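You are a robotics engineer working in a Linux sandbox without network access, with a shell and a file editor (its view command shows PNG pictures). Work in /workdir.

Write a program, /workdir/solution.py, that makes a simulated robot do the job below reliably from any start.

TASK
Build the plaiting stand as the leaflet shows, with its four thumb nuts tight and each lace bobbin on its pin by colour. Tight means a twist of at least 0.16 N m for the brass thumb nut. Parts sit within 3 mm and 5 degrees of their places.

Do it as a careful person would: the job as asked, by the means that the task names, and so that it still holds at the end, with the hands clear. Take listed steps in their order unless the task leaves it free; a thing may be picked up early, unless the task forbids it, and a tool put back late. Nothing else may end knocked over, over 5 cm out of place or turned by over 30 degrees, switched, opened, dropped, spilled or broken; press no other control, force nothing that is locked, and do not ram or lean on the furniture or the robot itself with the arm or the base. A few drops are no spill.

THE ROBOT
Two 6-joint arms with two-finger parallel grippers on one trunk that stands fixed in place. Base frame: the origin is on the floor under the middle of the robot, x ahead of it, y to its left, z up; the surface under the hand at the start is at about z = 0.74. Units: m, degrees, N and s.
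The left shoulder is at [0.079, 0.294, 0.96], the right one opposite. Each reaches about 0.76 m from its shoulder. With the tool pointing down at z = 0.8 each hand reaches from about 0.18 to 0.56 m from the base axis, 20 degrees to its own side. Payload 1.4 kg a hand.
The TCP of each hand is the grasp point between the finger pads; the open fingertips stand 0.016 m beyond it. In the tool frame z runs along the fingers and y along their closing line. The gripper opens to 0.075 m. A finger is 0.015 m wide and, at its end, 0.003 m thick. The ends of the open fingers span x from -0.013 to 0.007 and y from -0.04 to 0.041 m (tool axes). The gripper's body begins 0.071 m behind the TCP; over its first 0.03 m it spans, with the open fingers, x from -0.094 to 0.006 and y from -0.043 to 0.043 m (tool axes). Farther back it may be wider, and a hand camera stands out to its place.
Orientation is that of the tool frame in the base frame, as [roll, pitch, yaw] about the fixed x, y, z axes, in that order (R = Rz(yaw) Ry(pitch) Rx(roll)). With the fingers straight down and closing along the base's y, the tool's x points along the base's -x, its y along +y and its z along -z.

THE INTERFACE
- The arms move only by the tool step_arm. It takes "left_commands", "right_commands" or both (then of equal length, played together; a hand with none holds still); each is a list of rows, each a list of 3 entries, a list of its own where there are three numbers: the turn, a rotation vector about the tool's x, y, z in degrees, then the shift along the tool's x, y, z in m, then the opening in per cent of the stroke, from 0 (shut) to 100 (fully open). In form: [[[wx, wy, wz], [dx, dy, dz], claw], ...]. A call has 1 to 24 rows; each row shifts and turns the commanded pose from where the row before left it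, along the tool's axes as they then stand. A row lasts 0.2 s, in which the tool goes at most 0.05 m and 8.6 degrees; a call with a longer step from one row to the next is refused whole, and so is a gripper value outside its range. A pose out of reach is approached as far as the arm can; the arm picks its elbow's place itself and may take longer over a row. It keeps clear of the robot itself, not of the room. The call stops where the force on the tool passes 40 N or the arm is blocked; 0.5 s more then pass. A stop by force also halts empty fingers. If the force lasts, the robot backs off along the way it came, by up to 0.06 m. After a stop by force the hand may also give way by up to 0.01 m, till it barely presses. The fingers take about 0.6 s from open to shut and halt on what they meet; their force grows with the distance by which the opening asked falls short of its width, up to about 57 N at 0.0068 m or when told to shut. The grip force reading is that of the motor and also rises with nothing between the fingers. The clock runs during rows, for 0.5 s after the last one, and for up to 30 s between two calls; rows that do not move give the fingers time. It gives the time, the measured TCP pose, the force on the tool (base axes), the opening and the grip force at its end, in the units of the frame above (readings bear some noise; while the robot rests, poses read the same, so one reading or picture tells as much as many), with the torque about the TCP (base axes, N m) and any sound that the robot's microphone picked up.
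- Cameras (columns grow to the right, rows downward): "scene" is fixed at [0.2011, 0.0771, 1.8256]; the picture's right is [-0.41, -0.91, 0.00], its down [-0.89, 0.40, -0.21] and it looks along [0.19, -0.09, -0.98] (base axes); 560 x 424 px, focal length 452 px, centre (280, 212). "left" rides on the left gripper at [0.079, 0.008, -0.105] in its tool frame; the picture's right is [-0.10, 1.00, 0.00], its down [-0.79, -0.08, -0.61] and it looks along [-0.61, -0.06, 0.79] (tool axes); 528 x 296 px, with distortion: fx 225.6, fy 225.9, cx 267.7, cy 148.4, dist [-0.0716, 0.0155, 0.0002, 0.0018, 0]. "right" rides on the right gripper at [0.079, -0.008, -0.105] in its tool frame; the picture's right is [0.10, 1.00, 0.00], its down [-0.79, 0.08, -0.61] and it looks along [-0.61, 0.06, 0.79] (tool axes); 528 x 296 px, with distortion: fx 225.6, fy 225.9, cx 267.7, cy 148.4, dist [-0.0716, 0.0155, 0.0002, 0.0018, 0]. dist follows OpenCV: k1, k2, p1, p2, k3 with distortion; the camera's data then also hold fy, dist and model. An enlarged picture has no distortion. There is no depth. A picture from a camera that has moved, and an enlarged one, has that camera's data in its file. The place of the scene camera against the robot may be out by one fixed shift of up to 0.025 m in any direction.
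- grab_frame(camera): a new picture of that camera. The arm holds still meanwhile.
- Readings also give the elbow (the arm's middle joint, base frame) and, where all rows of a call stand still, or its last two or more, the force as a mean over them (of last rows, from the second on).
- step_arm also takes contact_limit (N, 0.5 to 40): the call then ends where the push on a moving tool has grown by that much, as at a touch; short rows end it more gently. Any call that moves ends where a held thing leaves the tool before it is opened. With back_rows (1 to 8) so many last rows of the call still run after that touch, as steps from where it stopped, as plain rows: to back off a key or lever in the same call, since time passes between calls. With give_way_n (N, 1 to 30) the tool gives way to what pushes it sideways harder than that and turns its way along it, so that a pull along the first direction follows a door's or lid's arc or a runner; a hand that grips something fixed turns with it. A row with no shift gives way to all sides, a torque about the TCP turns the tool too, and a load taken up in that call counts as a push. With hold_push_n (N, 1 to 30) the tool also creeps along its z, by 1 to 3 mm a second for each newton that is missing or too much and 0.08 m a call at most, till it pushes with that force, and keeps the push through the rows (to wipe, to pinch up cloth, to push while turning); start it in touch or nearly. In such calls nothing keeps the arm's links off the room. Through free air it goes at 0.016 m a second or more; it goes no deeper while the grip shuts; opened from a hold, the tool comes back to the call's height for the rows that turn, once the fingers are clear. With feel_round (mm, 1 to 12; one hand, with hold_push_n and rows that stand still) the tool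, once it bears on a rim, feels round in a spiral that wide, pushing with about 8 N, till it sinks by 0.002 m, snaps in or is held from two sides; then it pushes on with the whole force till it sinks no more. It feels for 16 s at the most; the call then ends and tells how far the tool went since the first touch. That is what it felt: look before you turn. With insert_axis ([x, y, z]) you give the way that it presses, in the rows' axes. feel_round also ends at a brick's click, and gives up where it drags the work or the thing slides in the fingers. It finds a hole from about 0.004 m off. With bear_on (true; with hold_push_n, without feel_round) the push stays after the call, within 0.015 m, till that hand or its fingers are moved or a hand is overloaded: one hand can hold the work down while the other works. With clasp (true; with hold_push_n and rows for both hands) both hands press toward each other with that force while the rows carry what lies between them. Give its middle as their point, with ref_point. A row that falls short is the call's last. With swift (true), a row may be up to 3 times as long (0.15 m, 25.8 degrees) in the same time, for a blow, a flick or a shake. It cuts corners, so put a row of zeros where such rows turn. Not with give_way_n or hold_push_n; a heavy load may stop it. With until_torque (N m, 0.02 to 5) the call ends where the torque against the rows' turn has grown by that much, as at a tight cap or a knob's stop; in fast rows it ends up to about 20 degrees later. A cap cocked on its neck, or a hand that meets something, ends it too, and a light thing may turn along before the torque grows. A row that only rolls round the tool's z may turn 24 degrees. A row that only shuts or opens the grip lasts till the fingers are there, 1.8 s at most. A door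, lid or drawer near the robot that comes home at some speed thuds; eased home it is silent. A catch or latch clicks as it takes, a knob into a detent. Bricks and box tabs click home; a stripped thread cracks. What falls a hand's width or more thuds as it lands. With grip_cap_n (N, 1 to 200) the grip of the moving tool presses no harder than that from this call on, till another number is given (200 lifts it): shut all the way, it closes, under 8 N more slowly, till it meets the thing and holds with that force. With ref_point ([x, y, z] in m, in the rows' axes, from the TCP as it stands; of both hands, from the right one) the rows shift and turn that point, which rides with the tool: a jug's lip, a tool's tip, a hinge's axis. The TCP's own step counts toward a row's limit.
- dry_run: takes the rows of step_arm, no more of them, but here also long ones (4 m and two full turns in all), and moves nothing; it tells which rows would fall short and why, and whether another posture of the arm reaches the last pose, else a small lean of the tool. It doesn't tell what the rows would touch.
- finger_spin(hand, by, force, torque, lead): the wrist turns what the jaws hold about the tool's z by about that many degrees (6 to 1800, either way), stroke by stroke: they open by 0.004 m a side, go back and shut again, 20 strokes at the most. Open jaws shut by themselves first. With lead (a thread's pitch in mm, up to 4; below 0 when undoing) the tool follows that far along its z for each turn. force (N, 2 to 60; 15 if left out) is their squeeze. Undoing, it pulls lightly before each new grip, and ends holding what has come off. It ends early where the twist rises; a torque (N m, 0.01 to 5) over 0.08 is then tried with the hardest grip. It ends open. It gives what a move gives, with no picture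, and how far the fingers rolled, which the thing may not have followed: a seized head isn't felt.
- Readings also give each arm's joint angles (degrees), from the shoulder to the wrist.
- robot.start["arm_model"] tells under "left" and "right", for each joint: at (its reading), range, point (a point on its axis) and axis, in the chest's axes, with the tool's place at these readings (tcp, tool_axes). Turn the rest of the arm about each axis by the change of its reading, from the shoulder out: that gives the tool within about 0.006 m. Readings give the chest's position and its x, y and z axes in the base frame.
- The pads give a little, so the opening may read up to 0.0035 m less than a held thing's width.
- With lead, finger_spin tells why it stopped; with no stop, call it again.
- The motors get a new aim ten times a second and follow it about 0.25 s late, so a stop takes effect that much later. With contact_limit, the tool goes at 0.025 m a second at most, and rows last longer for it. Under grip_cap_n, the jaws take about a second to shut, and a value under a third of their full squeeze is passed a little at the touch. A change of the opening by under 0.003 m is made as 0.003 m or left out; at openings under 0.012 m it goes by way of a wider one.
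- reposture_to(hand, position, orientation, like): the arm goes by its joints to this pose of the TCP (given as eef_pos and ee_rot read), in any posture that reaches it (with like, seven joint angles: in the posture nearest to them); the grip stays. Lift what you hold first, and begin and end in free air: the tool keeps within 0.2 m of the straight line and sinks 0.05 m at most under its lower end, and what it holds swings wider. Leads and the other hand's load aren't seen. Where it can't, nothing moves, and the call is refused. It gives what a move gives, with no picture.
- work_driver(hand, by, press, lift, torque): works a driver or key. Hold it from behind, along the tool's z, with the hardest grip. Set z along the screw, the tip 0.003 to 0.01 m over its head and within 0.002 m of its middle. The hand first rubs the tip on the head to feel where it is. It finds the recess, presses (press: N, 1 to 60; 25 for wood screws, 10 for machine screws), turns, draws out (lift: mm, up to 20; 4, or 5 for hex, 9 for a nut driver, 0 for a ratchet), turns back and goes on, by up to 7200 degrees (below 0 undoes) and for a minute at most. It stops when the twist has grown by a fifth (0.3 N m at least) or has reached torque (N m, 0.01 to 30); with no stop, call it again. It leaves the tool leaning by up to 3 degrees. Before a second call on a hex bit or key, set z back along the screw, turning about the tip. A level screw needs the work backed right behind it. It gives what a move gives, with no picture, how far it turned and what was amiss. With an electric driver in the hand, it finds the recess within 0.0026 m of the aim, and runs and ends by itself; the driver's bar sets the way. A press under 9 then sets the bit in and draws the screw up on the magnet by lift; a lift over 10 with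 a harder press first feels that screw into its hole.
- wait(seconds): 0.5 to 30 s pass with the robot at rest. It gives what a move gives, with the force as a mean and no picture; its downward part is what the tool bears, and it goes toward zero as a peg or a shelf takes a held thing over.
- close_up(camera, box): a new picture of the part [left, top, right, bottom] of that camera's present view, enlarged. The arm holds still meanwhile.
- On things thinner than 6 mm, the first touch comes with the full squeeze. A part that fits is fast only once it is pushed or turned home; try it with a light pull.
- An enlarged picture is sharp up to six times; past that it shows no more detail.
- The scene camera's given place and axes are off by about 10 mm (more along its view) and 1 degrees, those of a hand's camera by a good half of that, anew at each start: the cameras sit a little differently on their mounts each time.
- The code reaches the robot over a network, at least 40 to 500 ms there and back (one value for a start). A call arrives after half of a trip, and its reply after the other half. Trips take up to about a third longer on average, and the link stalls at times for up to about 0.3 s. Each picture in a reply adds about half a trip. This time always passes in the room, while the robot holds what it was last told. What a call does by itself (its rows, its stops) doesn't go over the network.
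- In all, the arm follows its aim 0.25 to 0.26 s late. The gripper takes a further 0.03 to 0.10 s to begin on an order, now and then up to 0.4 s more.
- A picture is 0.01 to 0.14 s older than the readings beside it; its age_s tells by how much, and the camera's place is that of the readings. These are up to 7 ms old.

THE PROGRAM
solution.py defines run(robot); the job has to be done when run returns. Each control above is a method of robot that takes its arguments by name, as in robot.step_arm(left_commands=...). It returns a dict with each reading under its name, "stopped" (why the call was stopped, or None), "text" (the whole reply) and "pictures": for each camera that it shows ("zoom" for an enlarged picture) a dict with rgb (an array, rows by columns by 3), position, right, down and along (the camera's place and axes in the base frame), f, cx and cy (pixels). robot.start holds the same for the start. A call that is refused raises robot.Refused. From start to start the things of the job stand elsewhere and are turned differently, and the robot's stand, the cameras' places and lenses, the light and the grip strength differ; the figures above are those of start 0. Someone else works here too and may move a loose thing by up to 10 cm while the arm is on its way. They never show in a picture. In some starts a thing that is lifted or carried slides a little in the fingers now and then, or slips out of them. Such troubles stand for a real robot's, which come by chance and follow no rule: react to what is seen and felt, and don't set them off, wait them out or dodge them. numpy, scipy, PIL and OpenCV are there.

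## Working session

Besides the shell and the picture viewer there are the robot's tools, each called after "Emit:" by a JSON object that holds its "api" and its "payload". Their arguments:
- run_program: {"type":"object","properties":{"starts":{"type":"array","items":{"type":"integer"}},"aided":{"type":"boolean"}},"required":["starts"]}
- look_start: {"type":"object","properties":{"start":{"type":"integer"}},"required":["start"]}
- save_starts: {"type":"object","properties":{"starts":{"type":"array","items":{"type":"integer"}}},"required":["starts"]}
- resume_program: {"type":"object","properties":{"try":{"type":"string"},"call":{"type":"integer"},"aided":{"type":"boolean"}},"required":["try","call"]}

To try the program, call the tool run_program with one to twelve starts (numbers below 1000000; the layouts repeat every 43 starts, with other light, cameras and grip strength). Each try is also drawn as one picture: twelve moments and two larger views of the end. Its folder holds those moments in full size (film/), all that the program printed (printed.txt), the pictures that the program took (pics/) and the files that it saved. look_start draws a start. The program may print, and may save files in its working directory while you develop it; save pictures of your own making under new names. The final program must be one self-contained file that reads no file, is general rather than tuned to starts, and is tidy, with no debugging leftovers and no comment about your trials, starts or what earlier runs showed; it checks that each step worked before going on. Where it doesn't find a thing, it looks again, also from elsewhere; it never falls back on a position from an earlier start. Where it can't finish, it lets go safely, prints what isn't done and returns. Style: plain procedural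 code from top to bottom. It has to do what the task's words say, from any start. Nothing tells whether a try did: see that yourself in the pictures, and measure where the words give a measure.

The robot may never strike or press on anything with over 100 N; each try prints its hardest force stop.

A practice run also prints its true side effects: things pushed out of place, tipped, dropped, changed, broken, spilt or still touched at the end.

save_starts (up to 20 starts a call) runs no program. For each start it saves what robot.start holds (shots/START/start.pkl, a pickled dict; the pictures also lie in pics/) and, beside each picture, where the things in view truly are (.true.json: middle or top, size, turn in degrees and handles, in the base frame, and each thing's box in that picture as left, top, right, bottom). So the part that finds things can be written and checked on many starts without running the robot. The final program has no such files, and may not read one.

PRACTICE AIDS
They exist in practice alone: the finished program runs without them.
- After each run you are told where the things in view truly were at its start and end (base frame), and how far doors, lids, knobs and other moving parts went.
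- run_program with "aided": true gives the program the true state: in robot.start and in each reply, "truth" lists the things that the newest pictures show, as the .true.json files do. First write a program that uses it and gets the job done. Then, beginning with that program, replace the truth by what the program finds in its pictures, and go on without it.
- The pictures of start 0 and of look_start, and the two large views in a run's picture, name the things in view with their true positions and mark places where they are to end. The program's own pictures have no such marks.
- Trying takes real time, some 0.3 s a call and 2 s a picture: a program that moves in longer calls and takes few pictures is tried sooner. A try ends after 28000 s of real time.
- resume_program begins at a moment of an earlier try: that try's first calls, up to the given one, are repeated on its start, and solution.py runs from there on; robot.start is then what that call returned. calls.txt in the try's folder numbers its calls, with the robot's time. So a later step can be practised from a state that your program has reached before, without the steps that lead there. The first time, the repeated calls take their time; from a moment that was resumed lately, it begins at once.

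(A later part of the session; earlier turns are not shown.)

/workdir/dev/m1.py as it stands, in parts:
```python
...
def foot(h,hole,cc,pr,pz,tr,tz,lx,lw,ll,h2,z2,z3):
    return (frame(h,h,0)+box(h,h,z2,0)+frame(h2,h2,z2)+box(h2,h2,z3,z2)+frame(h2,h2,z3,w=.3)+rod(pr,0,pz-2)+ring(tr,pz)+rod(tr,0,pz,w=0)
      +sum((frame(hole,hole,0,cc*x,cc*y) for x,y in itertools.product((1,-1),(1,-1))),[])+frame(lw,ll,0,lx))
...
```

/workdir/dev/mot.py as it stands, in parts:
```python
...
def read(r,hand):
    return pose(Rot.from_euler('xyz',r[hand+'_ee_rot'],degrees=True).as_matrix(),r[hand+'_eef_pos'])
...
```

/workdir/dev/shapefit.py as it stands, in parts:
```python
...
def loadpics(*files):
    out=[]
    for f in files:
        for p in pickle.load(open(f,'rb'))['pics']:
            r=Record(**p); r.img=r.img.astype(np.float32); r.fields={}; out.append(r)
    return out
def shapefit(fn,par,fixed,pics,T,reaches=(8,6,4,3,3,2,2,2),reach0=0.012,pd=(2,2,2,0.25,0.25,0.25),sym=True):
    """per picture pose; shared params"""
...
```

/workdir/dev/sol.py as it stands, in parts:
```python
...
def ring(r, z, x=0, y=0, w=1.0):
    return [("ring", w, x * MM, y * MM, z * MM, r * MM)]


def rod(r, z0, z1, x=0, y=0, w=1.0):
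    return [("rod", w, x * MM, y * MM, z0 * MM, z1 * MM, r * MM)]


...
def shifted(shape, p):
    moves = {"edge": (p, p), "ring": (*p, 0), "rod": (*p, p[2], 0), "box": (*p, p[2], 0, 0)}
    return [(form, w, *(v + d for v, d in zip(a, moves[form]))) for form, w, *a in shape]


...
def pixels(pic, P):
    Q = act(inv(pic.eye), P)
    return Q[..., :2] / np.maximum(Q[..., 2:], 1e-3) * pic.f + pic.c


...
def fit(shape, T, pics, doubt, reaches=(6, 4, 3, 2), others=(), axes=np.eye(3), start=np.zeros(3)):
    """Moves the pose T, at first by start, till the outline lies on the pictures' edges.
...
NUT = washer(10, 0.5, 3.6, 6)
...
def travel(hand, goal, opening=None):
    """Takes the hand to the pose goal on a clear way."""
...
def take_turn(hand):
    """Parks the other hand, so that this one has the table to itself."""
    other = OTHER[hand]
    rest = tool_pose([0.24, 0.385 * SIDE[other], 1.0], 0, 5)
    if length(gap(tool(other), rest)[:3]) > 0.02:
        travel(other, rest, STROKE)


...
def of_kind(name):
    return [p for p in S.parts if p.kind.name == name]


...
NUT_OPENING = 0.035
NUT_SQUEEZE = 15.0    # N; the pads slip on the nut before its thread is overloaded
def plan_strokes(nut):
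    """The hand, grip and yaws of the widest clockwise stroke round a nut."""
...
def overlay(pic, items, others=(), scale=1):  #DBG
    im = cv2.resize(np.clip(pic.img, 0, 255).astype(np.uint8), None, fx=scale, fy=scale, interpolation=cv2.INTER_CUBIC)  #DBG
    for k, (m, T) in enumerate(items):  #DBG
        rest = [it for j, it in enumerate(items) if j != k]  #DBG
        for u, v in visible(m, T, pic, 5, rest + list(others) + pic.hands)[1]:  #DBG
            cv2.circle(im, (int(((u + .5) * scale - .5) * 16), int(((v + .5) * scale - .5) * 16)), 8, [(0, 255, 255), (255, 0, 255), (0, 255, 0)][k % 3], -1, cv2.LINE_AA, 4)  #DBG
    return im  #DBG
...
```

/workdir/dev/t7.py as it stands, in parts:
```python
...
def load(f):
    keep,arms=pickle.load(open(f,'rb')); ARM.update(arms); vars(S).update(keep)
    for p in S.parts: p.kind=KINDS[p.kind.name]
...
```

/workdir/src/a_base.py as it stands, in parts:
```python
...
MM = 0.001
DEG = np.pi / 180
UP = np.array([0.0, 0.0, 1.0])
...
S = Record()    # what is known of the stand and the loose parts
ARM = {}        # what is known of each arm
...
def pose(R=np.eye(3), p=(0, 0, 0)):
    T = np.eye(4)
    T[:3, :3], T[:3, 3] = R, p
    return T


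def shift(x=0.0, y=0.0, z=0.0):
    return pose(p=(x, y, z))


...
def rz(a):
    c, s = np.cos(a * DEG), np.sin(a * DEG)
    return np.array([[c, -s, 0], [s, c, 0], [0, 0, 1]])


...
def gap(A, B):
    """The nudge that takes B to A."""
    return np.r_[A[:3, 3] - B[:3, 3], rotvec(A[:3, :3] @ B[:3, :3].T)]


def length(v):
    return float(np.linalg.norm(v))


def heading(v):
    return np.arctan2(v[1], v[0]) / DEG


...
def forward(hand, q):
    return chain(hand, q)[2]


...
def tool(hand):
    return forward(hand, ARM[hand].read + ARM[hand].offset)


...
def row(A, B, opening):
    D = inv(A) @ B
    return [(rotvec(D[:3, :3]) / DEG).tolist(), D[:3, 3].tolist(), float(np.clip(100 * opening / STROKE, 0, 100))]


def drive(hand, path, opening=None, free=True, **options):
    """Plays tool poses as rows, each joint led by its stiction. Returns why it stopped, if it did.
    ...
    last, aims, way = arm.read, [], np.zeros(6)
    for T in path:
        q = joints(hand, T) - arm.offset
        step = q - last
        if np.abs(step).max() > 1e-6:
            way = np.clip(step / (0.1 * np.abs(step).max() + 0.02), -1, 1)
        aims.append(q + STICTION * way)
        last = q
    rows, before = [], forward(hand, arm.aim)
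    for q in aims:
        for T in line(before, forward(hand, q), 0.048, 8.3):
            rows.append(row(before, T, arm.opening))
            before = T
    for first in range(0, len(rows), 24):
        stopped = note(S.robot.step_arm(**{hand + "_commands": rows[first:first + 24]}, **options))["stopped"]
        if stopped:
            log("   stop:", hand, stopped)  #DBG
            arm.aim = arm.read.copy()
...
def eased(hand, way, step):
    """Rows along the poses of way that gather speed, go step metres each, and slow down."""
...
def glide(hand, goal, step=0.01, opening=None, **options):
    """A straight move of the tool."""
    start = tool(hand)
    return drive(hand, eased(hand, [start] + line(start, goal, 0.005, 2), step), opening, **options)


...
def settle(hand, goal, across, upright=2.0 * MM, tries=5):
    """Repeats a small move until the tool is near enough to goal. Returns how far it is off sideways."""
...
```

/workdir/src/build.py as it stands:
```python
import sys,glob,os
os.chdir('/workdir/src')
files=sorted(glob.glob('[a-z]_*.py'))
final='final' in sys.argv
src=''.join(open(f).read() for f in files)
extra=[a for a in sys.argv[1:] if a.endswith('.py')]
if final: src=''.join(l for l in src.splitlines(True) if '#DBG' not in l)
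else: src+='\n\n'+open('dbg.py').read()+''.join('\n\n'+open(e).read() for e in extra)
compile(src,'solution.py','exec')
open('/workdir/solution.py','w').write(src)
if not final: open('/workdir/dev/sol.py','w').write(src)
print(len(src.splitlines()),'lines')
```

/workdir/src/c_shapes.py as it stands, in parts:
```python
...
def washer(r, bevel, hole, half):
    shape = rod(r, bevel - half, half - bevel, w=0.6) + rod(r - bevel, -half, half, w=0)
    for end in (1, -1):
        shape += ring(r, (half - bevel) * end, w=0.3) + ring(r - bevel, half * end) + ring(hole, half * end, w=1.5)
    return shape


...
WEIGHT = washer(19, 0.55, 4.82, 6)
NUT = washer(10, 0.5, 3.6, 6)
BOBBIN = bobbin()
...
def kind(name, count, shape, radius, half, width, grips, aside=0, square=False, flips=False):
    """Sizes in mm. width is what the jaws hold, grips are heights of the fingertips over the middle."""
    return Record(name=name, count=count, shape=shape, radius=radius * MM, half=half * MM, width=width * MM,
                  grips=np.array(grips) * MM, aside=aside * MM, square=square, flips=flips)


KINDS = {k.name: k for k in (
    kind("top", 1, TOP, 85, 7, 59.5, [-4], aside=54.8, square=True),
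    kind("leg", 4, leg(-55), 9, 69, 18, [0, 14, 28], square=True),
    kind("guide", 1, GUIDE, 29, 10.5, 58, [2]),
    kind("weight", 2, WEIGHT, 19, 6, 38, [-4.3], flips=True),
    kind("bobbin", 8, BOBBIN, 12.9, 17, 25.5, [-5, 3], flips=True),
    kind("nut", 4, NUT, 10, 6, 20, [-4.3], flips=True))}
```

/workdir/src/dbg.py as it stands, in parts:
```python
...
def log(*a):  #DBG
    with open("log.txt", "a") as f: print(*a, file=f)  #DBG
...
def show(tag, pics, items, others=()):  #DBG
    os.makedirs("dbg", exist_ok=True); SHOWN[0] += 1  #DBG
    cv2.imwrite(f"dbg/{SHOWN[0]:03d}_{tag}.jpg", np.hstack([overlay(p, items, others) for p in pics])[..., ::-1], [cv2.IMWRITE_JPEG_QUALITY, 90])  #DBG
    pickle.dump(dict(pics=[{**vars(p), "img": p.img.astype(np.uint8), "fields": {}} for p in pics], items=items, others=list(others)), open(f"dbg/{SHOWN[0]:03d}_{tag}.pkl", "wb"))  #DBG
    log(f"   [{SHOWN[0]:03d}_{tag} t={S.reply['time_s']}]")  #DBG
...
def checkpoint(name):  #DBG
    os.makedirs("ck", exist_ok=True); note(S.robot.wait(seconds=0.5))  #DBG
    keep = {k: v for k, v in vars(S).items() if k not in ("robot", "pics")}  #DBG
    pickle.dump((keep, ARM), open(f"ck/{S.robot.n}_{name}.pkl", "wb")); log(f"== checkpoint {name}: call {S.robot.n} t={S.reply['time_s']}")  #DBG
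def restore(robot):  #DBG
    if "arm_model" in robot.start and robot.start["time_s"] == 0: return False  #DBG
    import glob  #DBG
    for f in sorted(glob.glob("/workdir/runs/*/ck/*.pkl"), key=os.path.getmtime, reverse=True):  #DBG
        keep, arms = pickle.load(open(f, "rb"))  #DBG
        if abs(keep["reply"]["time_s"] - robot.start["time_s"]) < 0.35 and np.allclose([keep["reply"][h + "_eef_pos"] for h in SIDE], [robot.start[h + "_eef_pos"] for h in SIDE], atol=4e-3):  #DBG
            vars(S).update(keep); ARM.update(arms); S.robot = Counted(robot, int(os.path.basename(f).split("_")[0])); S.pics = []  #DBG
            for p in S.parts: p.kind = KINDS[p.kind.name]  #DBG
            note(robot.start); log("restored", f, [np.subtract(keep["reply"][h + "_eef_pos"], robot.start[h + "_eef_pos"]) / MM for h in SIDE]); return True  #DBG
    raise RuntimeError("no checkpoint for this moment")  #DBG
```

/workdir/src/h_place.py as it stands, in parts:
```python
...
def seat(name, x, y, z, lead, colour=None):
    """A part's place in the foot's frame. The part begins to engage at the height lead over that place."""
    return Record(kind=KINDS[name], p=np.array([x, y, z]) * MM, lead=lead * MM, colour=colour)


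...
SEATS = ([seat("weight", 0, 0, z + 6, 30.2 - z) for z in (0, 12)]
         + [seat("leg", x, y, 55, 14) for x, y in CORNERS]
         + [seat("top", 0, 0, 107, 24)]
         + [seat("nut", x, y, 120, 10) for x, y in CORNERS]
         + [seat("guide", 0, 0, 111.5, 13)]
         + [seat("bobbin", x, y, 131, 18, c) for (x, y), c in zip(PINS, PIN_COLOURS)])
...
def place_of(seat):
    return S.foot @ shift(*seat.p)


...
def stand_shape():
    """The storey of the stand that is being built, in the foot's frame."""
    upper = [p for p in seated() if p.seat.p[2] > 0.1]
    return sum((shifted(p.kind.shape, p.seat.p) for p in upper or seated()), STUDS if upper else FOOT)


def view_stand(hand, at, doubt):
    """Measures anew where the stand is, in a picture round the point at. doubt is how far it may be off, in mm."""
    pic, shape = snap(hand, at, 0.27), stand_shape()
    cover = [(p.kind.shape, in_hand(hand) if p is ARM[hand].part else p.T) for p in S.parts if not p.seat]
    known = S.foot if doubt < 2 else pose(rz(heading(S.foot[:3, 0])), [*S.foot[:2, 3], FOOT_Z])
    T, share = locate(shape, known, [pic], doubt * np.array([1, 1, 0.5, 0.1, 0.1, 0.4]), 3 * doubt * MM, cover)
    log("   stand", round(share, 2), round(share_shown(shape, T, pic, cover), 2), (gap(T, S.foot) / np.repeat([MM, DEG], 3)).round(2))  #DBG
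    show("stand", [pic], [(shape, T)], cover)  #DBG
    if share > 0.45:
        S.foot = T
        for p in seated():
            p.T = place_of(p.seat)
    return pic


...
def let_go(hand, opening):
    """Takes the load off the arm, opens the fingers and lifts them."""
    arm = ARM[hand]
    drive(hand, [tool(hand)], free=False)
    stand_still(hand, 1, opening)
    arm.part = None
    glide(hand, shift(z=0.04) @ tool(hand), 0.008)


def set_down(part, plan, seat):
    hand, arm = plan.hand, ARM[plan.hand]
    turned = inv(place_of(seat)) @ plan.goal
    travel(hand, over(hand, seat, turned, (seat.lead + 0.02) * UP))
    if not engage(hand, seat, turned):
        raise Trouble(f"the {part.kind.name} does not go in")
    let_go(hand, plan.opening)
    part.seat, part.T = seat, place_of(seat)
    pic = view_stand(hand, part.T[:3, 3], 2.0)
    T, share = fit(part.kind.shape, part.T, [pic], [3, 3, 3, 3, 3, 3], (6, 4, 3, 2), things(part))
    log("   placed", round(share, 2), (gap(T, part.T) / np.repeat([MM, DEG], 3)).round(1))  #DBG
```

```bash
cd /workdir; cat > dev/t10.py <<'E'
from shapefit import *
def nut(r,rt,hole,hole2,half,bev):
    s=rod(r,bev-half,half-bev,w=.6)+rod(rt,-half,half,w=0)
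    s+=ring(rt,half)+ring(hole,half,w=1.5)+ring(r,half-bev,w=.3)+ring(r,bev-half,w=.6)
    return s
ims=[]
for f,i in (('runs/030_start17/dbg/001_inspect_nut.pkl',1),('runs/031_start17/dbg/002_nut.pkl',0),('runs/031_start17/dbg/004_nut.pkl',0),('runs/031_start17/dbg/006_nut.pkl',0),('runs/030_start17/dbg/003_hold.pkl',0),('runs/030_start17/dbg/005_hold.pkl',0)):
    d=pickle.load(open(f,'rb')); pic=loadpics(f)[i]; T=d['items'][0][1]
    par,Ts=shapefit(nut,dict(r=10,rt=9.3,hole=3.6,hole2=3,half=6,bev=.8),['r','hole2'],[pic],T,reach0=0.003)
    a=overlay(pic,[(nut(**par),Ts[0])],scale=3); u,v=(pixels(pic,Ts[0][:3,3])*3).astype(int)
    b=overlay(pic,[(NUT,T)],scale=3)
    crop=lambda a:cv2.getRectSubPix(a,(480,480),(float(u),float(v)))
    ims.append(np.vstack([crop(a),crop(b)]))
cv2.imwrite('/tmp/a.png',np.hstack(ims[:2]+ims[3:5])[...,::-1])
E
python3 dev/t10.py
```

```text
{'r': 10, 'rt': np.float64(9.34), 'hole': np.float64(3.71), 'hole2': 3, 'half': np.float64(6.29), 'bev': np.float64(1.13)} [0.74]
mean [0.322  0.3048 0.7656] -0.01 spread mm [0. 0. 0.]
{'r': 10, 'rt': np.float64(9.2), 'hole': np.float64(3.69), 'hole2': 3, 'half': np.float64(5.7), 'bev': np.float64(0.98)} [0.85]
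mean [0.4076 0.1016 0.916 ] -0.82 spread mm [0. 0. 0.]
{'r': 10, 'rt': np.float64(9.19), 'hole': np.float64(3.7), 'hole2': 3, 'half': np.float64(5.66), 'bev': np.float64(0.91)} [0.83]
mean [0.4072 0.1025 0.916 ] -0.98 spread mm [0. 0. 0.]
{'r': 10, 'rt': np.float64(9.2), 'hole': np.float64(3.69), 'hole2': 3, 'half': np.float64(5.63), 'bev': np.float64(0.89)} [0.8]
mean [0.4074 0.1029 0.915 ] -1.11 spread mm [0. 0. 0.]
{'r': 10, 'rt': np.float64(9.52), 'hole': np.float64(3.75), 'hole2': 3, 'half': np.float64(6.04), 'bev': np.float64(0.64)} [0.75]
mean [0.4039 0.1024 0.9287] -135.47 spread mm [0. 0. 0.]
{'r': 10, 'rt': np.float64(9.49), 'hole': np.float64(3.73), 'hole2': 3, 'half': np.float64(5.99), 'bev': np.float64(0.67)} [0.75]
mean [0.4055 0.1015 0.9133] -135.57 spread mm [0. 0. 0.]
```

View /tmp/a.png

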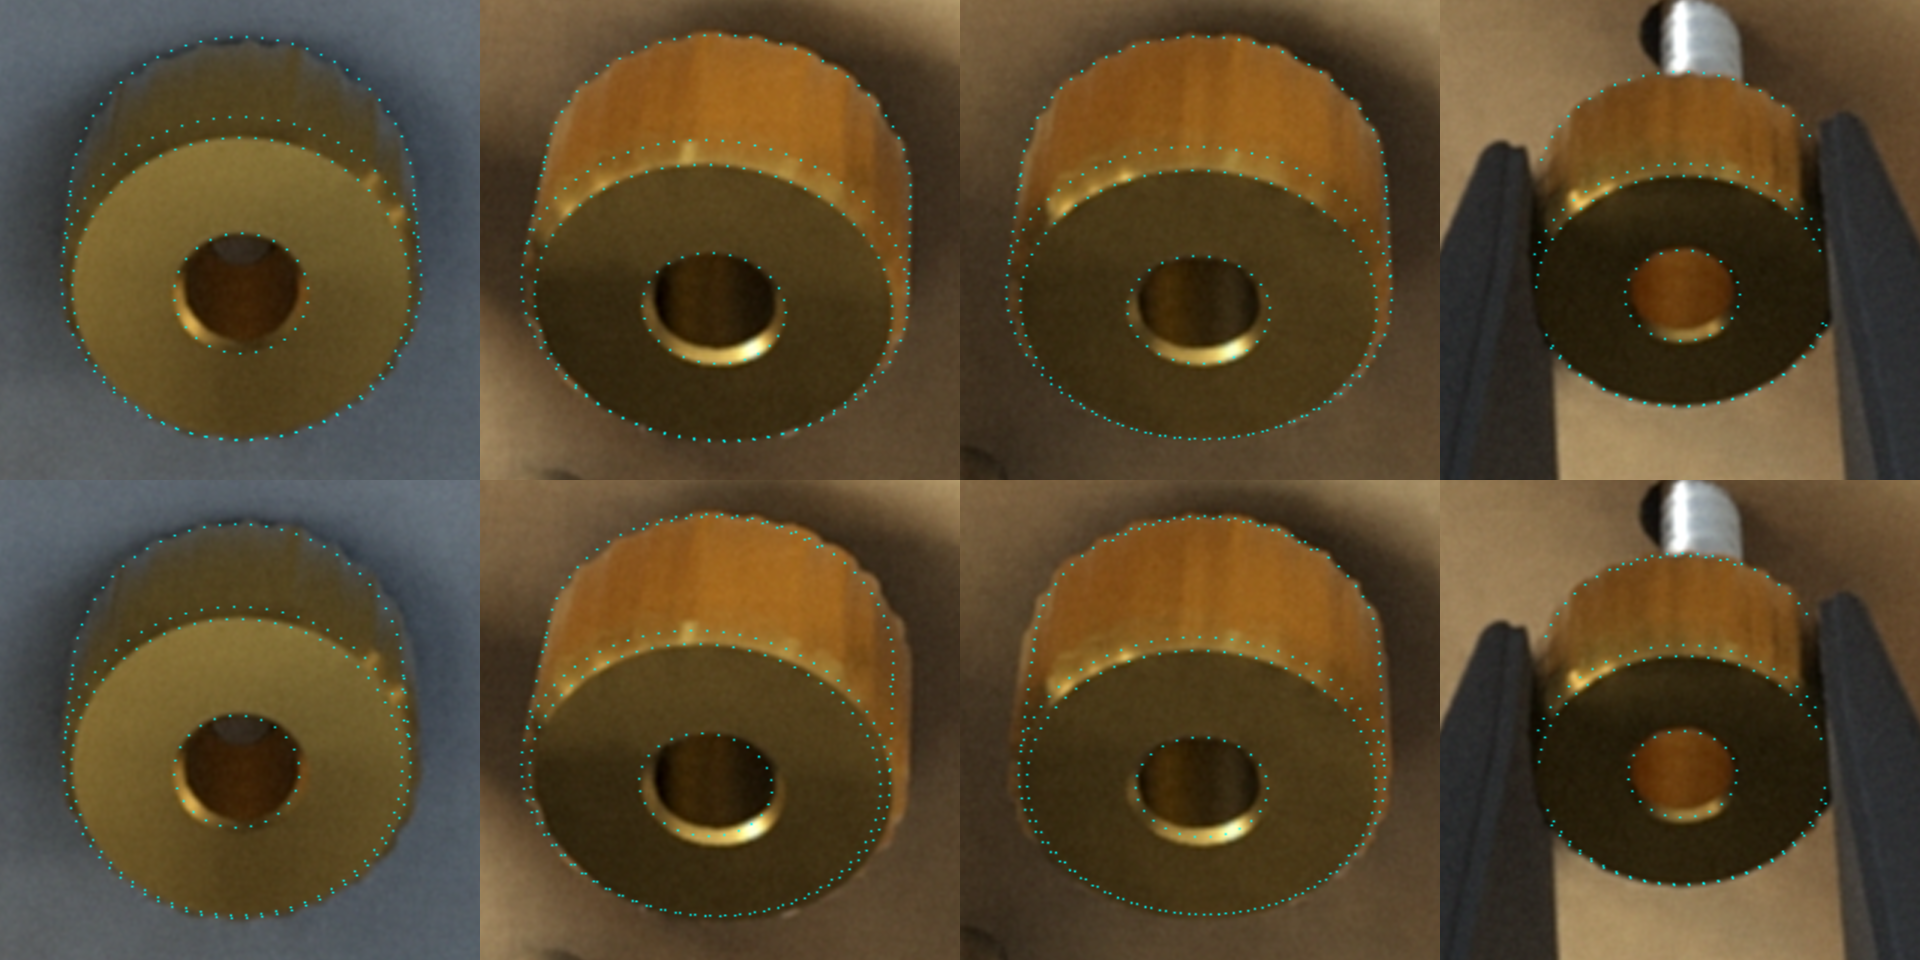

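```bash
cd /workdir/src; python3 - <<'E'
import re
def sub(f,a,b):
    s=open(f).read(); assert s.count(a)==1,(f,a,s.count(a)); open(f,'w').write(s.replace(a,b))
sub('c_shapes.py','NUT = washer(10, 0.5, 3.6, 6)','NUT = washer(10.5, 0.85, 3.9, 6)')
sub('c_shapes.py','kind("nut", 4, NUT, 10, 6, 20,','kind("nut", 4, NUT, 10.5, 6, 21,')
sub('a_base.py','''    arm = ARM[hand]
    if opening is not None:
        arm.opening = opening
    last, aims, way = arm.read, [], np.zeros(6)
''','''    arm, rows = ARM[hand], []
    if opening not in (None, arm.opening):
        arm.opening, rows = opening, [row(np.eye(4), np.eye(4), opening)]
    last, aims, way = arm.read, [], np.zeros(6)
''')
sub('a_base.py','''    rows, before = [], forward(hand, arm.aim)
''','''    before = forward(hand, arm.aim)
''')
sub('h_place.py','''    return sum((shifted(p.kind.shape, p.seat.p) for p in upper''','''    return sum((shifted(p.kind.shape, p.seat.p + p.proud * UP) for p in upper''')
sub('h_place.py','''            p.T = place_of(p.seat)
    return pic''','''            p.T = shift(z=p.proud) @ place_of(p.seat)
    return pic''')
sub('h_place.py','''    part.seat, part.T = seat, place_of(seat)
''','''    part.seat, part.proud, part.T = seat, 0.0, place_of(seat)
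''')
sub('dbg.py','''            for p in S.parts: p.kind = KINDS[p.kind.name]  #DBG
''','''            for p in S.parts:  #DBG
                p.kind = KINDS[p.kind.name]; p.proud = getattr(p, "proud", 0.0)  #DBG
                if p.seat: p.seat = next(s for s in SEATS if s.kind is p.kind and np.allclose(s.p, p.seat.p))  #DBG
''')
E
cat > exp/d8.py <<'E'
def nut_height(hand,nut):
    pic=view_stand(hand,nut.T[:3,3],1.0)
    best=max((fit(NUT,shift(z=z*MM)@place_of(nut.seat),[pic],[.3,.3,3,.3,.3,.3],(4,3,2,2),[]) for z in (0,2,4,6)),key=lambda g:g[1])
    show('nut',[pic],[(NUT,best[0])])
    log('   nut',(gap(best[0],place_of(nut.seat))[:3]/MM).round(2),round(best[1],2))
    return gap(best[0],place_of(nut.seat))[2]
def state(hand,goal,tag):
    r=S.reply; T=tool(hand); d=gap(T,goal); R=rz(heading(-goal[:3,0]))
    log(tag,'t',r['time_s'],'miss(tool xy)',(np.r_[d[:3]@R,d[3:]]/np.repeat([MM,DEG],3)).round(1),'F',r[hand+'_force'],'M',r[hand+'_moment'],'gap',r[hand+'_finger_gap'],r[hand+'_grip_force'],r['stopped'])
def run(robot):
    restore(robot)
    hand='left'; arm=ARM[hand]
    st=min([s for s in SEATS if s.kind.name=='nut'],key=lambda s:length(place_of(s)[:2,3]-ARM['left'].base[:2]))
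    nut=arm.part
    let_go(hand,0.031)
    nut.seat,nut.proud,nut.T=st,6*MM,shift(z=6*MM)@place_of(st)
    plan=plan_strokes(nut); hand=plan.hand; log(plan.hand,plan.tilt,plan.first,plan.last)
    at=lambda yaw,dz=0: pose(rz(yaw),nut.T[:3,3]+dz*UP)@plan.grip
    take_turn(hand)
    travel(hand,at(plan.first,0.025),NUT_OPENING)
    view_stand(hand,nut.T[:3,3],3.0)
    glide(hand,at(plan.first),0.005)
    checkpoint('strokes')
    for n in range(24):
        if n%2==0:
            nut.proud=float(np.clip(nut_height(hand,nut),0,7*MM)); nut.T=shift(z=nut.proud)@place_of(st)
        state(hand,at(plan.first),f'{n} back')
        settle(hand,at(plan.first),2*MM,1.5*MM,2)
        yaws=np.linspace(plan.first,plan.last,25)
        drive(hand,eased(hand,[at(y,-2*MM*(nut.proud>3*MM)) for y in yaws],0.047),0.0,free=False,grip_cap_n=NUT_SQUEEZE)
        state(hand,at(plan.last),f'{n} turned')
        if n%6==1: nut_height(hand,nut)
        drive(hand,eased(hand,[at(y) for y in yaws[::-1]],0.047),NUT_OPENING)
        if n in (11,15): checkpoint('strokes')
E
python3 build.py exp/d8.py
```

```text
1524 lines
```

Emit:
{"api": "resume_program", "payload": {"try": "030_start17", "call": 283}}

```text
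start 17: the program ran to its end; ended at 759 s after 93 calls; force stops 0; side effects: none; picture: runs/032_start17/film.png
truly, at the start (base frame, m): plaiting stand foot middle [0.445, 0.065, 0.784], turned -90.0 degrees; brass counterweight middle [0.259, -0.048, 0.76], turned 125.0 degrees; brass counterweight middle [0.322, -0.097, 0.76], turned -17.0 degrees; stand leg middle [0.53, -0.08, 0.823], turned -90.0 degrees; stand leg middle [0.53, -0.132, 0.823], turned -90.0 degrees; stand leg middle [0.53, -0.184, 0.823], turned -90.0 degrees; stand leg middle [0.53, -0.236, 0.823], turned -90.0 degrees; round stand top middle [0.47, 0.295, 0.784], turned -90.0 degrees; white lace guide middle [0.3, 0.12, 0.764], turned -90.0 degrees; red lace bobbin middle [0.375, -0.127, 0.771], turned -90.0 degrees; red lace bobbin middle [0.445, -0.184, 0.771], turned -90.0 degrees; black lace bobbin middle [0.454, -0.054, 0.771], turned 41.0 degrees; black lace bobbin middle [0.395, -0.335, 0.757], turned 179.0 degrees; teal lace bobbin middle [0.449, -0.288, 0.771], turned 92.0 degrees; teal lace bobbin middle [0.375, -0.07, 0.771], turned -90.0 degrees; orange lace bobbin middle [0.351, -0.173, 0.771], turned 96.0 degrees
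truly, at the end (base frame, m): plaiting stand foot middle [0.445, 0.065, 0.784], turned -90.0 degrees; brass counterweight middle [0.445, 0.065, 0.803], turned 170.0 degrees; brass counterweight middle [0.445, 0.066, 0.791], turned 13.0 degrees; stand leg middle [0.411, 0.1, 0.84], turned -3.0 degrees; stand leg middle [0.412, 0.032, 0.84], turned 0.0 degrees; stand leg middle [0.479, 0.1, 0.839], turned -90.0 degrees; stand leg middle [0.479, 0.032, 0.84], turned -90.0 degrees; round stand top middle [0.446, 0.066, 0.901], turned -89.0 degrees; white lace guide middle [0.3, 0.12, 0.764], turned -90.0 degrees; red lace bobbin middle [0.375, -0.127, 0.771], turned -90.0 degrees; red lace bobbin middle [0.445, -0.184, 0.771], turned -90.0 degrees; black lace bobbin middle [0.454, -0.054, 0.771], turned 41.0 degrees; black lace bobbin middle [0.395, -0.335, 0.757], turned 179.0 degrees; teal lace bobbin middle [0.449, -0.288, 0.771], turned 92.0 degrees; teal lace bobbin middle [0.375, -0.07, 0.771], turned -90.0 degrees; orange lace bobbin middle [0.351, -0.173, 0.771], turned 96.0 degrees
```

```bash
cd /workdir; grep -v '^   \[' runs/032_start17/log.txt | cut -c1-220
```

```text
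restored /workdir/runs/030_start17/ck/283_nut_landed.pkl [array([ 0.3, -0.1, -0.2]), array([0., 0., 0.])]
left 15 29.948165718296586 -90.0518342817034
   stand 0.71 0.85 [-0.01  0.48 -0.57  0.04 -0.    0.23]
== checkpoint strokes: call 291 t=490.3
   stand 0.69 0.82 [-0.31 -0.36 -0.12  0.01 -0.01  0.06]
   nut [ 0.04 -0.09  5.99] 0.58
0 back t 490.3 miss(tool xy) [ 0.4 -0.6  0.1 -0.4  0.1  0.2] F [0.2, -1.3, 0.8] M [0.01, 0.02, 0.0] gap 0.0347 0.1 None
0 turned t 496.3 miss(tool xy) [ 1.7  0.4 -1.4 -0.2  0.2  0.3] F [-0.8, 0.4, 0.6] M [-0.04, -0.03, 0.04] gap 0.019 10.3 None
1 back t 500.9 miss(tool xy) [ 1.5 -0.5  1.6 -0.4 -0.2 -0. ] F [-1.4, 0.0, -0.6] M [-0.06, -0.01, -0.05] gap 0.035 0.2 None
      settle [ 1.5  0.3  1.6 -0.4 -0.2 -0. ]
      settle [-0.6  1.2 -1.9  0.1  0.3  0.4]
1 turned t 508.4 miss(tool xy) [ 3.3  1.   1.7 -0.7 -0.6  0.2] F [-2.0, -0.8, 1.2] M [-0.02, -0.04, 0.05] gap 0.0198 13.1 None
   stand 0.72 0.85 [ 0.35  0.83 -0.17 -0.02  0.01 -0.07]
   nut [ 0.12 -0.01  5.3 ] 0.71
   stand 0.31 0.82 [-0.17 -0.78 -0.02  0.02 -0.   -0.01]
   nut [-0.   -0.01  3.86] 0.33
2 back t 513.5 miss(tool xy) [ 1.4  0.5  2.7 -0.2 -0.1  0. ] F [-1.6, 1.1, -0.7] M [-0.03, 0.02, -0.01] gap 0.0348 0.0 None
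      settle [ 1.   1.1  2.7 -0.2 -0.1  0. ]
2 turned t 520.3 miss(tool xy) [ 2.1 -0.1 -2.2 -0.5 -0.3  0.2] F [-1.8, 1.1, -2.1] M [0.0, -0.03, 0.03] gap 0.0202 10.8 None
3 back t 525.1 miss(tool xy) [-0.8  0.3  0.6 -0.1  0.1  0.2] F [-2.3, 1.8, -0.8] M [-0.04, 0.0, -0.02] gap 0.0352 0.0 None
3 turned t 530.8 miss(tool xy) [ 2.4  0.1  0.4 -0.6 -0.4  0.2] F [-3.4, 0.9, 0.1] M [-0.07, -0.08, 0.02] gap 0.0189 14.7 None
   stand 0.3 0.83 [-0.21 -0.77 -0.03  0.01 -0.   -0.03]
   nut [0.   0.02 7.05] 0.32
4 back t 535.4 miss(tool xy) [ 1.4 -0.6 -1.7  0.1 -0.2  0.2] F [0.5, 0.6, -0.5] M [-0.04, 0.01, -0.02] gap 0.0349 0.0 None
      settle [ 1.5  0.1 -1.7  0.1 -0.2  0.2]
4 turned t 542.1 miss(tool xy) [ 2.2  0.1 -0.2 -0.7 -0.5 -0. ] F [-3.1, 1.4, 0.3] M [0.0, -0.02, 0.03] gap 0.02 14.0 None
5 back t 546.8 miss(tool xy) [ 0.5 -0.5 -0.  -0.3 -0.2 -0.1] F [-1.7, 0.6, -0.1] M [0.0, 0.0, 0.0] gap 0.035 0.2 None
5 turned t 552.2 miss(tool xy) [ 3.9  0.  -0.2 -0.7 -0.4 -0.1] F [-3.7, 1.7, -0.2] M [-0.06, 0.01, 0.06] gap 0.0187 14.1 None
   stand 0.3 0.83 [-0.03  0.03  0.01 -0.   -0.    0.05]
   nut [ 0.02 -0.01  1.05] 0.36
6 back t 556.9 miss(tool xy) [ 0.8  0.   6.3 -0.1 -0.1 -0. ] F [-2.5, 1.7, -0.8] M [-0.01, 0.0, -0.02] gap 0.0347 0.2 None
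      settle [ 0.7  0.4  6.3 -0.1 -0.1 -0. ]
      settle [-0.2  0.2 -1.6  0.  -0.1 -0.1]
6 turned t 564.6 miss(tool xy) [ 2.1 -0.2 -1.2 -0.1 -0.2 -0.2] F [-1.2, -0.1, -2.1] M [0.0, -0.02, 0.07] gap 0.0199 13.6 None
7 back t 569.3 miss(tool xy) [ 1.2 -0.2  0.7 -0.  -0.  -0. ] F [-1.2, 2.0, -0.9] M [-0.02, -0.01, -0.01] gap 0.0349 0.0 None
7 turned t 574.9 miss(tool xy) [ 3.9 -0.1  0.5 -0.4 -0.2  0.2] F [-2.0, -0.1, 0.3] M [-0.03, 0.03, 0.02] gap 0.0201 13.5 None
   stand 0.64 0.84 [ 0.04 -0.05  0.03  0.    0.    0.11]
   nut [-0.01  0.01  3.33] 0.83
   stand 0.31 0.82 [-0.17 -0.28 -0.03  0.01 -0.   -0.02]
   nut [-0.    0.    6.12] 0.34
8 back t 580.0 miss(tool xy) [ 0.4  0.3 -4.5  0.2  0.   0.1] F [-1.9, 0.2, -0.2] M [-0.01, 0.0, -0.03] gap 0.0351 0.0 None
      settle [ 0.2  0.5 -4.5  0.2  0.   0.1]
      settle [-0.4  1.  -1.8  0.3  0.2 -0.1]
8 turned t 588.0 miss(tool xy) [ 2.4  0.3 -2.2 -0.5 -0.4  0.1] F [-2.0, 0.4, -0.2] M [0.0, -0.06, 0.07] gap 0.0189 14.5 None
9 back t 592.7 miss(tool xy) [-1.1 -0.2  1.  -0.1 -0.3  0. ] F [0.1, -0.2, 0.1] M [0.02, -0.01, -0.03] gap 0.0349 0.0 None
9 turned t 598.1 miss(tool xy) [ 2.6 -0.4  0.6 -0.2 -0.5  0.3] F [-1.5, 0.1, 1.3] M [0.01, 0.01, 0.06] gap 0.0199 13.6 None
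   stand 0.34 0.83 [-0.02 -0.27 -0.02  0.01 -0.   -0.01]
   nut [ 0.01 -0.04  0.8 ] 0.37
10 back t 602.8 miss(tool xy) [-0.9  0.3  7.   0.  -0.1 -0.1] F [-2.4, 1.1, 0.0] M [-0.03, 0.0, 0.0] gap 0.0349 0.0 None
      settle [-0.9 -0.2  7.   0.  -0.1 -0.1]
      settle [ 1.2 -0.8  1.6 -0.3 -0.2  0. ]
10 turned t 610.4 miss(tool xy) [ 2.1 -0.7 -1.6  0.1 -0.4  0.2] F [-1.5, 0.5, -0.6] M [0.04, -0.02, 0.06] gap 0.0199 13.5 None
11 back t 615.1 miss(tool xy) [ 0.  -0.3 -0.1 -0.2  0.   0.2] F [-1.4, 0.7, -0.1] M [0.0, -0.01, -0.03] gap 0.0349 0.1 None
11 turned t 620.7 miss(tool xy) [ 3.5 -0.6 -0.5 -0.3 -0.4  0.3] F [-1.1, 0.2, 0.1] M [-0.05, 0.01, 0.05] gap 0.019 11.4 None
== checkpoint strokes: call 334 t=626.5
   stand 0.3 0.82 [ 0.02 -0.22  0.02  0.01 -0.   -0.01]
   nut [ 0.02 -0.04 -0.38] 0.36
12 back t 626.5 miss(tool xy) [-0.7 -0.8  1.6  0.  -0.1 -0.2] F [-1.1, 1.2, -0.3] M [-0.04, -0.01, -0.02] gap 0.035 0.1 None
      settle [-0.2 -1.   1.6  0.  -0.1 -0.2]
12 turned t 633.3 miss(tool xy) [ 2.4  0.1 -1.6  0.  -0.1 -0. ] F [-0.4, -0.7, -0.7] M [0.01, -0.01, 0.01] gap 0.02 13.5 None
13 back t 638.0 miss(tool xy) [ 0.6  0.1  0.8  0.  -0.2  0.1] F [0.7, -0.9, -0.2] M [0.0, 0.02, -0.03] gap 0.035 0.0 None
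13 turned t 643.4 miss(tool xy) [ 3.4  0.3 -0.1 -0.3 -0.3  0. ] F [-2.2, -0.1, -0.7] M [-0.06, -0.05, 0.05] gap 0.0189 15.1 None
   stand 0.55 0.83 [ 0.07 -0.43  0.09  0.01  0.    0.09]
   nut [ 0.05 -0.01  1.83] 0.72
   stand 0.33 0.81 [ 0.07 -0.29  0.03  0.    0.    0.03]
   nut [ 0.02 -0.04 -0.19] 0.33
14 back t 648.5 miss(tool xy) [-0.8 -0.8 -0.1  0.   0.  -0.3] F [-0.9, 1.1, -0.9] M [-0.01, -0.06, -0.03] gap 0.0349 0.1 None
14 turned t 654.4 miss(tool xy) [ 2.1 -0.6 -0.9 -0.3 -0.5 -0. ] F [-1.9, 0.2, 1.4] M [-0.01, 0.06, -0.01] gap 0.02 13.3 None
15 back t 659.0 miss(tool xy) [-0.  -0.2  0.1 -0.  -0.4 -0.2] F [-0.3, 0.1, -0.7] M [-0.04, 0.03, -0.01] gap 0.035 0.1 None
15 turned t 664.7 miss(tool xy) [ 1.  -0.4 -0.3  0.  -0.3  0.4] F [-0.5, 0.1, 0.7] M [-0.01, 0.02, 0.06] gap 0.019 12.6 None
== checkpoint strokes: call 347 t=670.6
   stand 0.33 0.82 [-0.3   0.08 -0.07 -0.   -0.01 -0.04]
   nut [-0.    0.    3.68] 0.32
16 back t 670.6 miss(tool xy) [-0.5 -1.6 -4.3  0.  -0.1  0.1] F [-1.1, -0.2, -1.4] M [-0.05, -0.01, -0.03] gap 0.035 0.1 None
      settle [ 0.4 -1.7 -4.3  0.  -0.1  0.1]
16 turned t 677.6 miss(tool xy) [ 2.1  0.  -2.2  0.2 -0.3 -0.2] F [1.1, -1.5, 1.1] M [0.1, 0.0, 0.06] gap 0.02 14.1 None
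17 back t 682.3 miss(tool xy) [-1.5  0.1 -0.5 -0.1 -0.2 -0.1] F [-1.2, 1.2, 0.1] M [0.0, -0.01, -0.06] gap 0.035 0.0 None
17 turned t 687.7 miss(tool xy) [ 2.1 -0.1 -0.6  0.1 -0.4  0.2] F [-2.4, 0.8, -0.3] M [0.03, 0.02, 0.05] gap 0.0199 13.7 None
   stand 0.28 0.83 [ 0.    0.23  0.04 -0.01 -0.    0.05]
   nut [-0.02  0.01  2.74] 0.33
18 back t 692.4 miss(tool xy) [-0.2 -1.3  0.9 -0.1 -0.2 -0. ] F [-2.6, 2.2, -1.6] M [-0.05, -0.01, -0.01] gap 0.0349 0.0 None
   stop: left stopped in row 19 (left hand): the held thing left the tool; the commanded pose is now the measured one
18 turned t 698.7 miss(tool xy) [11.5 -1.2  2.9 -2.3  0.1  0.2] F [-0.9, -1.6, 0.5] M [-0.04, 0.0, -0.02] gap 0.0006 0.5 stopped in row 19 (left hand): the held thing left the tool; the commanded pose is now the measured
19 back t 703.8 miss(tool xy) [ 1.4  3.8  0.   0.6 -0.1  0.1] F [-2.6, 0.6, -0.5] M [-0.01, 0.01, -0.07] gap 0.0346 0.0 None
      settle [-0.7  4.   0.   0.6 -0.1  0.1]
   stop: left stopped in row 10 (left hand): the held thing left the tool; the commanded pose is now the measured one
19 turned t 708.9 miss(tool xy) [ 7.8  9.6  0.6 -2.2 -1.6 61.9] F [0.3, -0.9, 0.0] M [-0.05, -0.04, 0.02] gap 0.0 17.0 stopped in row 10 (left hand): the held thing left the tool; the commanded pose is now the measured o
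   stand 0.41 0.85 [ 0.05 -0.07  0.05 -0.    0.    0.03]
   nut [-0.01 -0.   -0.49] 0.36
   stand 0.33 0.83 [-0.04 -0.45  0.02  0.01  0.   -0.01]
   nut [0.01 0.   2.77] 0.29
20 back t 716.2 miss(tool xy) [-2.4  5.1  0.7  0.4  1.  -0. ] F [-2.4, 1.2, -0.9] M [-0.04, -0.01, 0.01] gap 0.035 0.0 None
      settle [-4.6  3.2  0.7  0.4  1.  -0. ]
      settle [-2.1  1.9 -0.1  0.4  0.8 -0.1]
   stop: left stopped in row 11 (left hand): the held thing left the tool; the commanded pose is now the measured one
20 turned t 722.1 miss(tool xy) [ 5.7  4.7 -0.6 -1.8 -0.8 56.5] F [0.5, -0.5, -0.4] M [-0.01, -0.05, 0.02] gap 0.0078 0.3 stopped in row 11 (left hand): the held thing left the tool; the commanded pose is now the measure
21 back t 728.7 miss(tool xy) [-0.3  0.4  0.5 -0.1  0.1  0.1] F [-1.9, 2.0, -1.3] M [-0.04, -0.02, -0.08] gap 0.035 0.0 None
   stop: left stopped in row 11 (left hand): the held thing left the tool; the commanded pose is now the measured one
21 turned t 732.4 miss(tool xy) [ 6.   5.   1.  -1.5 -0.7 56. ] F [-1.0, -0.7, -0.8] M [-0.03, -0.03, 0.03] gap 0.0 3.8 stopped in row 11 (left hand): the held thing left the tool; the commanded pose is now the measured 
   stand 0.33 0.82 [-0.26 -0.55 -0.08  0.01 -0.01 -0.03]
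   nut [-0.01 -0.04  3.71] 0.32
22 back t 738.9 miss(tool xy) [-0.4  0.7 -0.5 -0.4  0.1  0.2] F [-1.9, 2.0, -0.2] M [-0.01, -0.01, 0.01] gap 0.035 0.1 None
   stop: left stopped in row 11 (left hand): the held thing left the tool; the commanded pose is now the measured one
22 turned t 743.2 miss(tool xy) [ 7.1  6.6 -0.6 -1.7 -1.1 54.2] F [-0.7, 0.9, 0.4] M [-0.02, -0.05, 0.01] gap 0.0 2.3 stopped in row 11 (left hand): the held thing left the tool; the commanded pose is now the measured on
23 back t 749.7 miss(tool xy) [-0.1  1.4 -0.6 -0.1  0.1  0.1] F [1.0, 0.3, -0.1] M [-0.04, -0.04, -0.01] gap 0.035 0.1 None
   stop: left stopped in row 13 (left hand): the held thing left the tool; the commanded pose is now the measured one
23 turned t 753.7 miss(tool xy) [ 6.9  6.3 -0.6 -2.  -1.1 43.4] F [-1.4, -1.5, -1.0] M [0.02, -0.06, -0.01] gap 0.0 12.2 stopped in row 13 (left hand): the held thing left the tool; the commanded pose is now the measured
```

```bash
cd /workdir; ls runs/032_start17/dbg/*.jpg | head -50 | tr '\n' ' '; python3 - <<'E'
import cv2,numpy as np,glob
fs=sorted(glob.glob('/workdir/runs/032_start17/dbg/*.jpg'))
pick=[fs[i] for i in (1,3,5,7,-6,-2)]
ims=[cv2.resize(cv2.imread(f),None,fx=1.25,fy=1.25) for f in pick]
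cv2.imwrite('/tmp/a.png',np.vstack([np.hstack(ims[i:i+3]) for i in (0,3)]))
E
```

```text
runs/032_start17/dbg/001_stand.jpg runs/032_start17/dbg/002_stand.jpg runs/032_start17/dbg/003_nut.jpg runs/032_start17/dbg/004_stand.jpg runs/032_start17/dbg/005_nut.jpg runs/032_start17/dbg/006_stand.jpg runs/032_start17/dbg/007_nut.jpg runs/032_start17/dbg/008_stand.jpg runs/032_start17/dbg/009_nut.jpg runs/032_start17/dbg/010_stand.jpg runs/032_start17/dbg/011_nut.jpg runs/032_start17/dbg/012_stand.jpg runs/032_start17/dbg/013_nut.jpg runs/032_start17/dbg/014_stand.jpg runs/032_start17/dbg/015_nut.jpg runs/032_start17/dbg/016_stand.jpg runs/032_start17/dbg/017_nut.jpg runs/032_start17/dbg/018_stand.jpg runs/032_start17/dbg/019_nut.jpg runs/032_start17/dbg/020_stand.jpg runs/032_start17/dbg/021_nut.jpg runs/032_start17/dbg/022_stand.jpg runs/032_start17/dbg/023_nut.jpg runs/032_start17/dbg/024_stand.jpg runs/032_start17/dbg/025_nut.jpg runs/032_start17/dbg/026_stand.jpg runs/032_start17/dbg/027_nut.jpg runs/032_start17/dbg/028_stand.jpg runs/032_start17/dbg/029_nut.jpg runs/032_start17/dbg/030_stand.jpg runs/032_start17/dbg/031_nut.jpg runs/032_start17/dbg/032_stand.jpg runs/032_start17/dbg/033_nut.jpg 
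```

View /tmp/a.png

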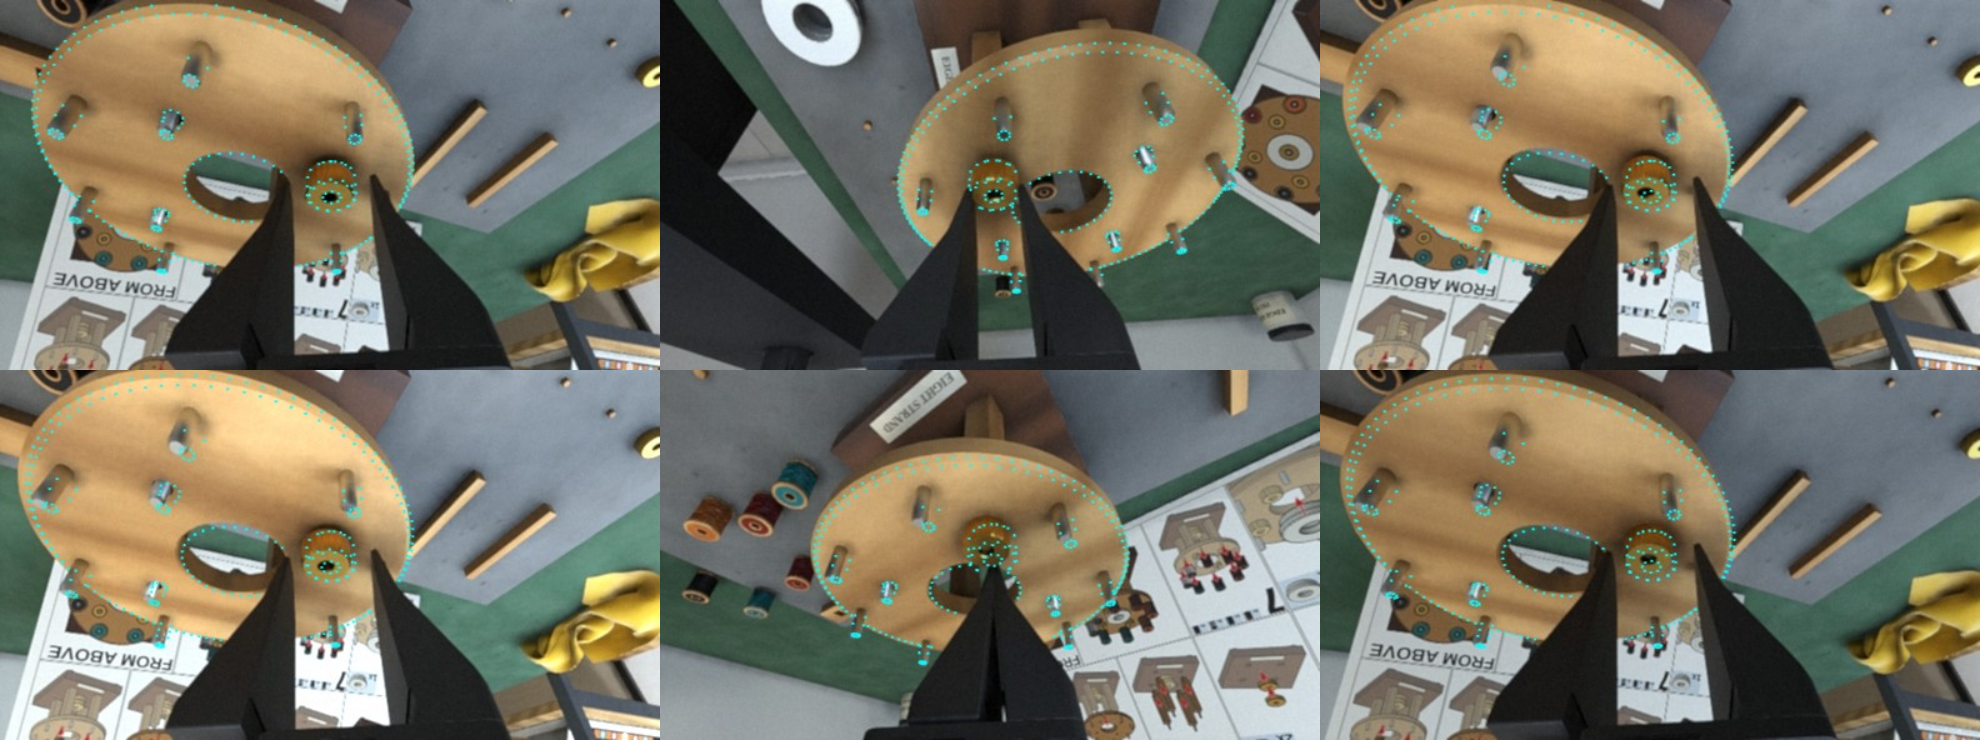

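```bash
cd /workdir/src; cat > exp/d9.py <<'E'
def nut_height(hand,nut):
    pic=view_stand(hand,nut.T[:3,3],3.0)
    best=max((fit(NUT,shift(z=z*MM)@place_of(nut.seat),[pic],[.3,.3,3,.3,.3,.3],(4,3,2,2),[]) for z in (0,2,4,6)),key=lambda g:g[1])
    log('   nut',(gap(best[0],place_of(nut.seat))[:3]/MM).round(2),round(best[1],2),'foot',(S.foot[:3,3]/MM).round(1),round(heading(S.foot[:3,0]),1))
    return gap(best[0],place_of(nut.seat))[2]
def state(hand,goal,tag):
    r=S.reply; T=tool(hand); d=gap(T,goal); R=rz(heading(-goal[:3,0]))
    log(tag,'t',r['time_s'],'miss(tool xy)',(np.r_[d[:3]@R,d[3:]]/np.repeat([MM,DEG],3)).round(1),'F',r[hand+'_force'],'M',r[hand+'_moment'],'gap',r[hand+'_finger_gap'],r[hand+'_grip_force'],r['stopped'],[l for l in r['text'].splitlines() if not l.startswith(('left_','right_','chest','time'))])
def run(robot):
    restore(robot)
    hand='left'; arm=ARM[hand]
    nut=[p for p in of_kind('nut') if p.seat][0]; st=nut.seat
    nut.proud=1.3*MM; nut.T=shift(z=nut.proud)@place_of(st)
    plan=plan_strokes(nut); hand=plan.hand; log(plan.hand,plan.tilt,plan.first,plan.last)
    at=lambda yaw,dz=0: pose(rz(yaw),nut.T[:3,3]+dz*UP)@shift(-3*MM)@plan.grip
    for n in range(8):
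        nut.proud=float(np.clip(nut_height(hand,nut),0,7*MM)); nut.T=shift(z=nut.proud)@place_of(st)
        settle(hand,at(plan.first),2*MM,1.5*MM,2)
        state(hand,at(plan.first),f'{n} back')
        yaws=np.linspace(plan.first,plan.last,25)
        stopped=drive(hand,eased(hand,[at(y) for y in yaws],0.03),0.0,free=False,grip_cap_n=200,until_torque=0.08)
        yaw=heading(-tool(hand)[:3,0]); log('yaw',yaw)
        state(hand,at(yaw),f'{n} turned')
        nut_height(hand,nut)
        drive(hand,[at(yaw)],NUT_OPENING)
        drive(hand,eased(hand,[at(y) for y in np.linspace(yaw,plan.first,25)],0.047))
        if stopped: break
    checkpoint('snug')
    nut_height(hand,nut); settle(hand,at(plan.first),2*MM,1.5*MM,2)
    base=nut.T.copy()
    at=lambda yaw,dz=0: pose(rz(yaw),base[:3,3]+dz*UP)@shift(-3*MM)@plan.grip
    for k in range(20):
        yaw=plan.first-3*k
        drive(hand,[at(yaw)],0.0,free=False)
        state(hand,at(yaw),f'step {k}')
        if k%2: nut_height(hand,nut)
E
python3 build.py exp/d9.py
```

```text
1526 lines
```

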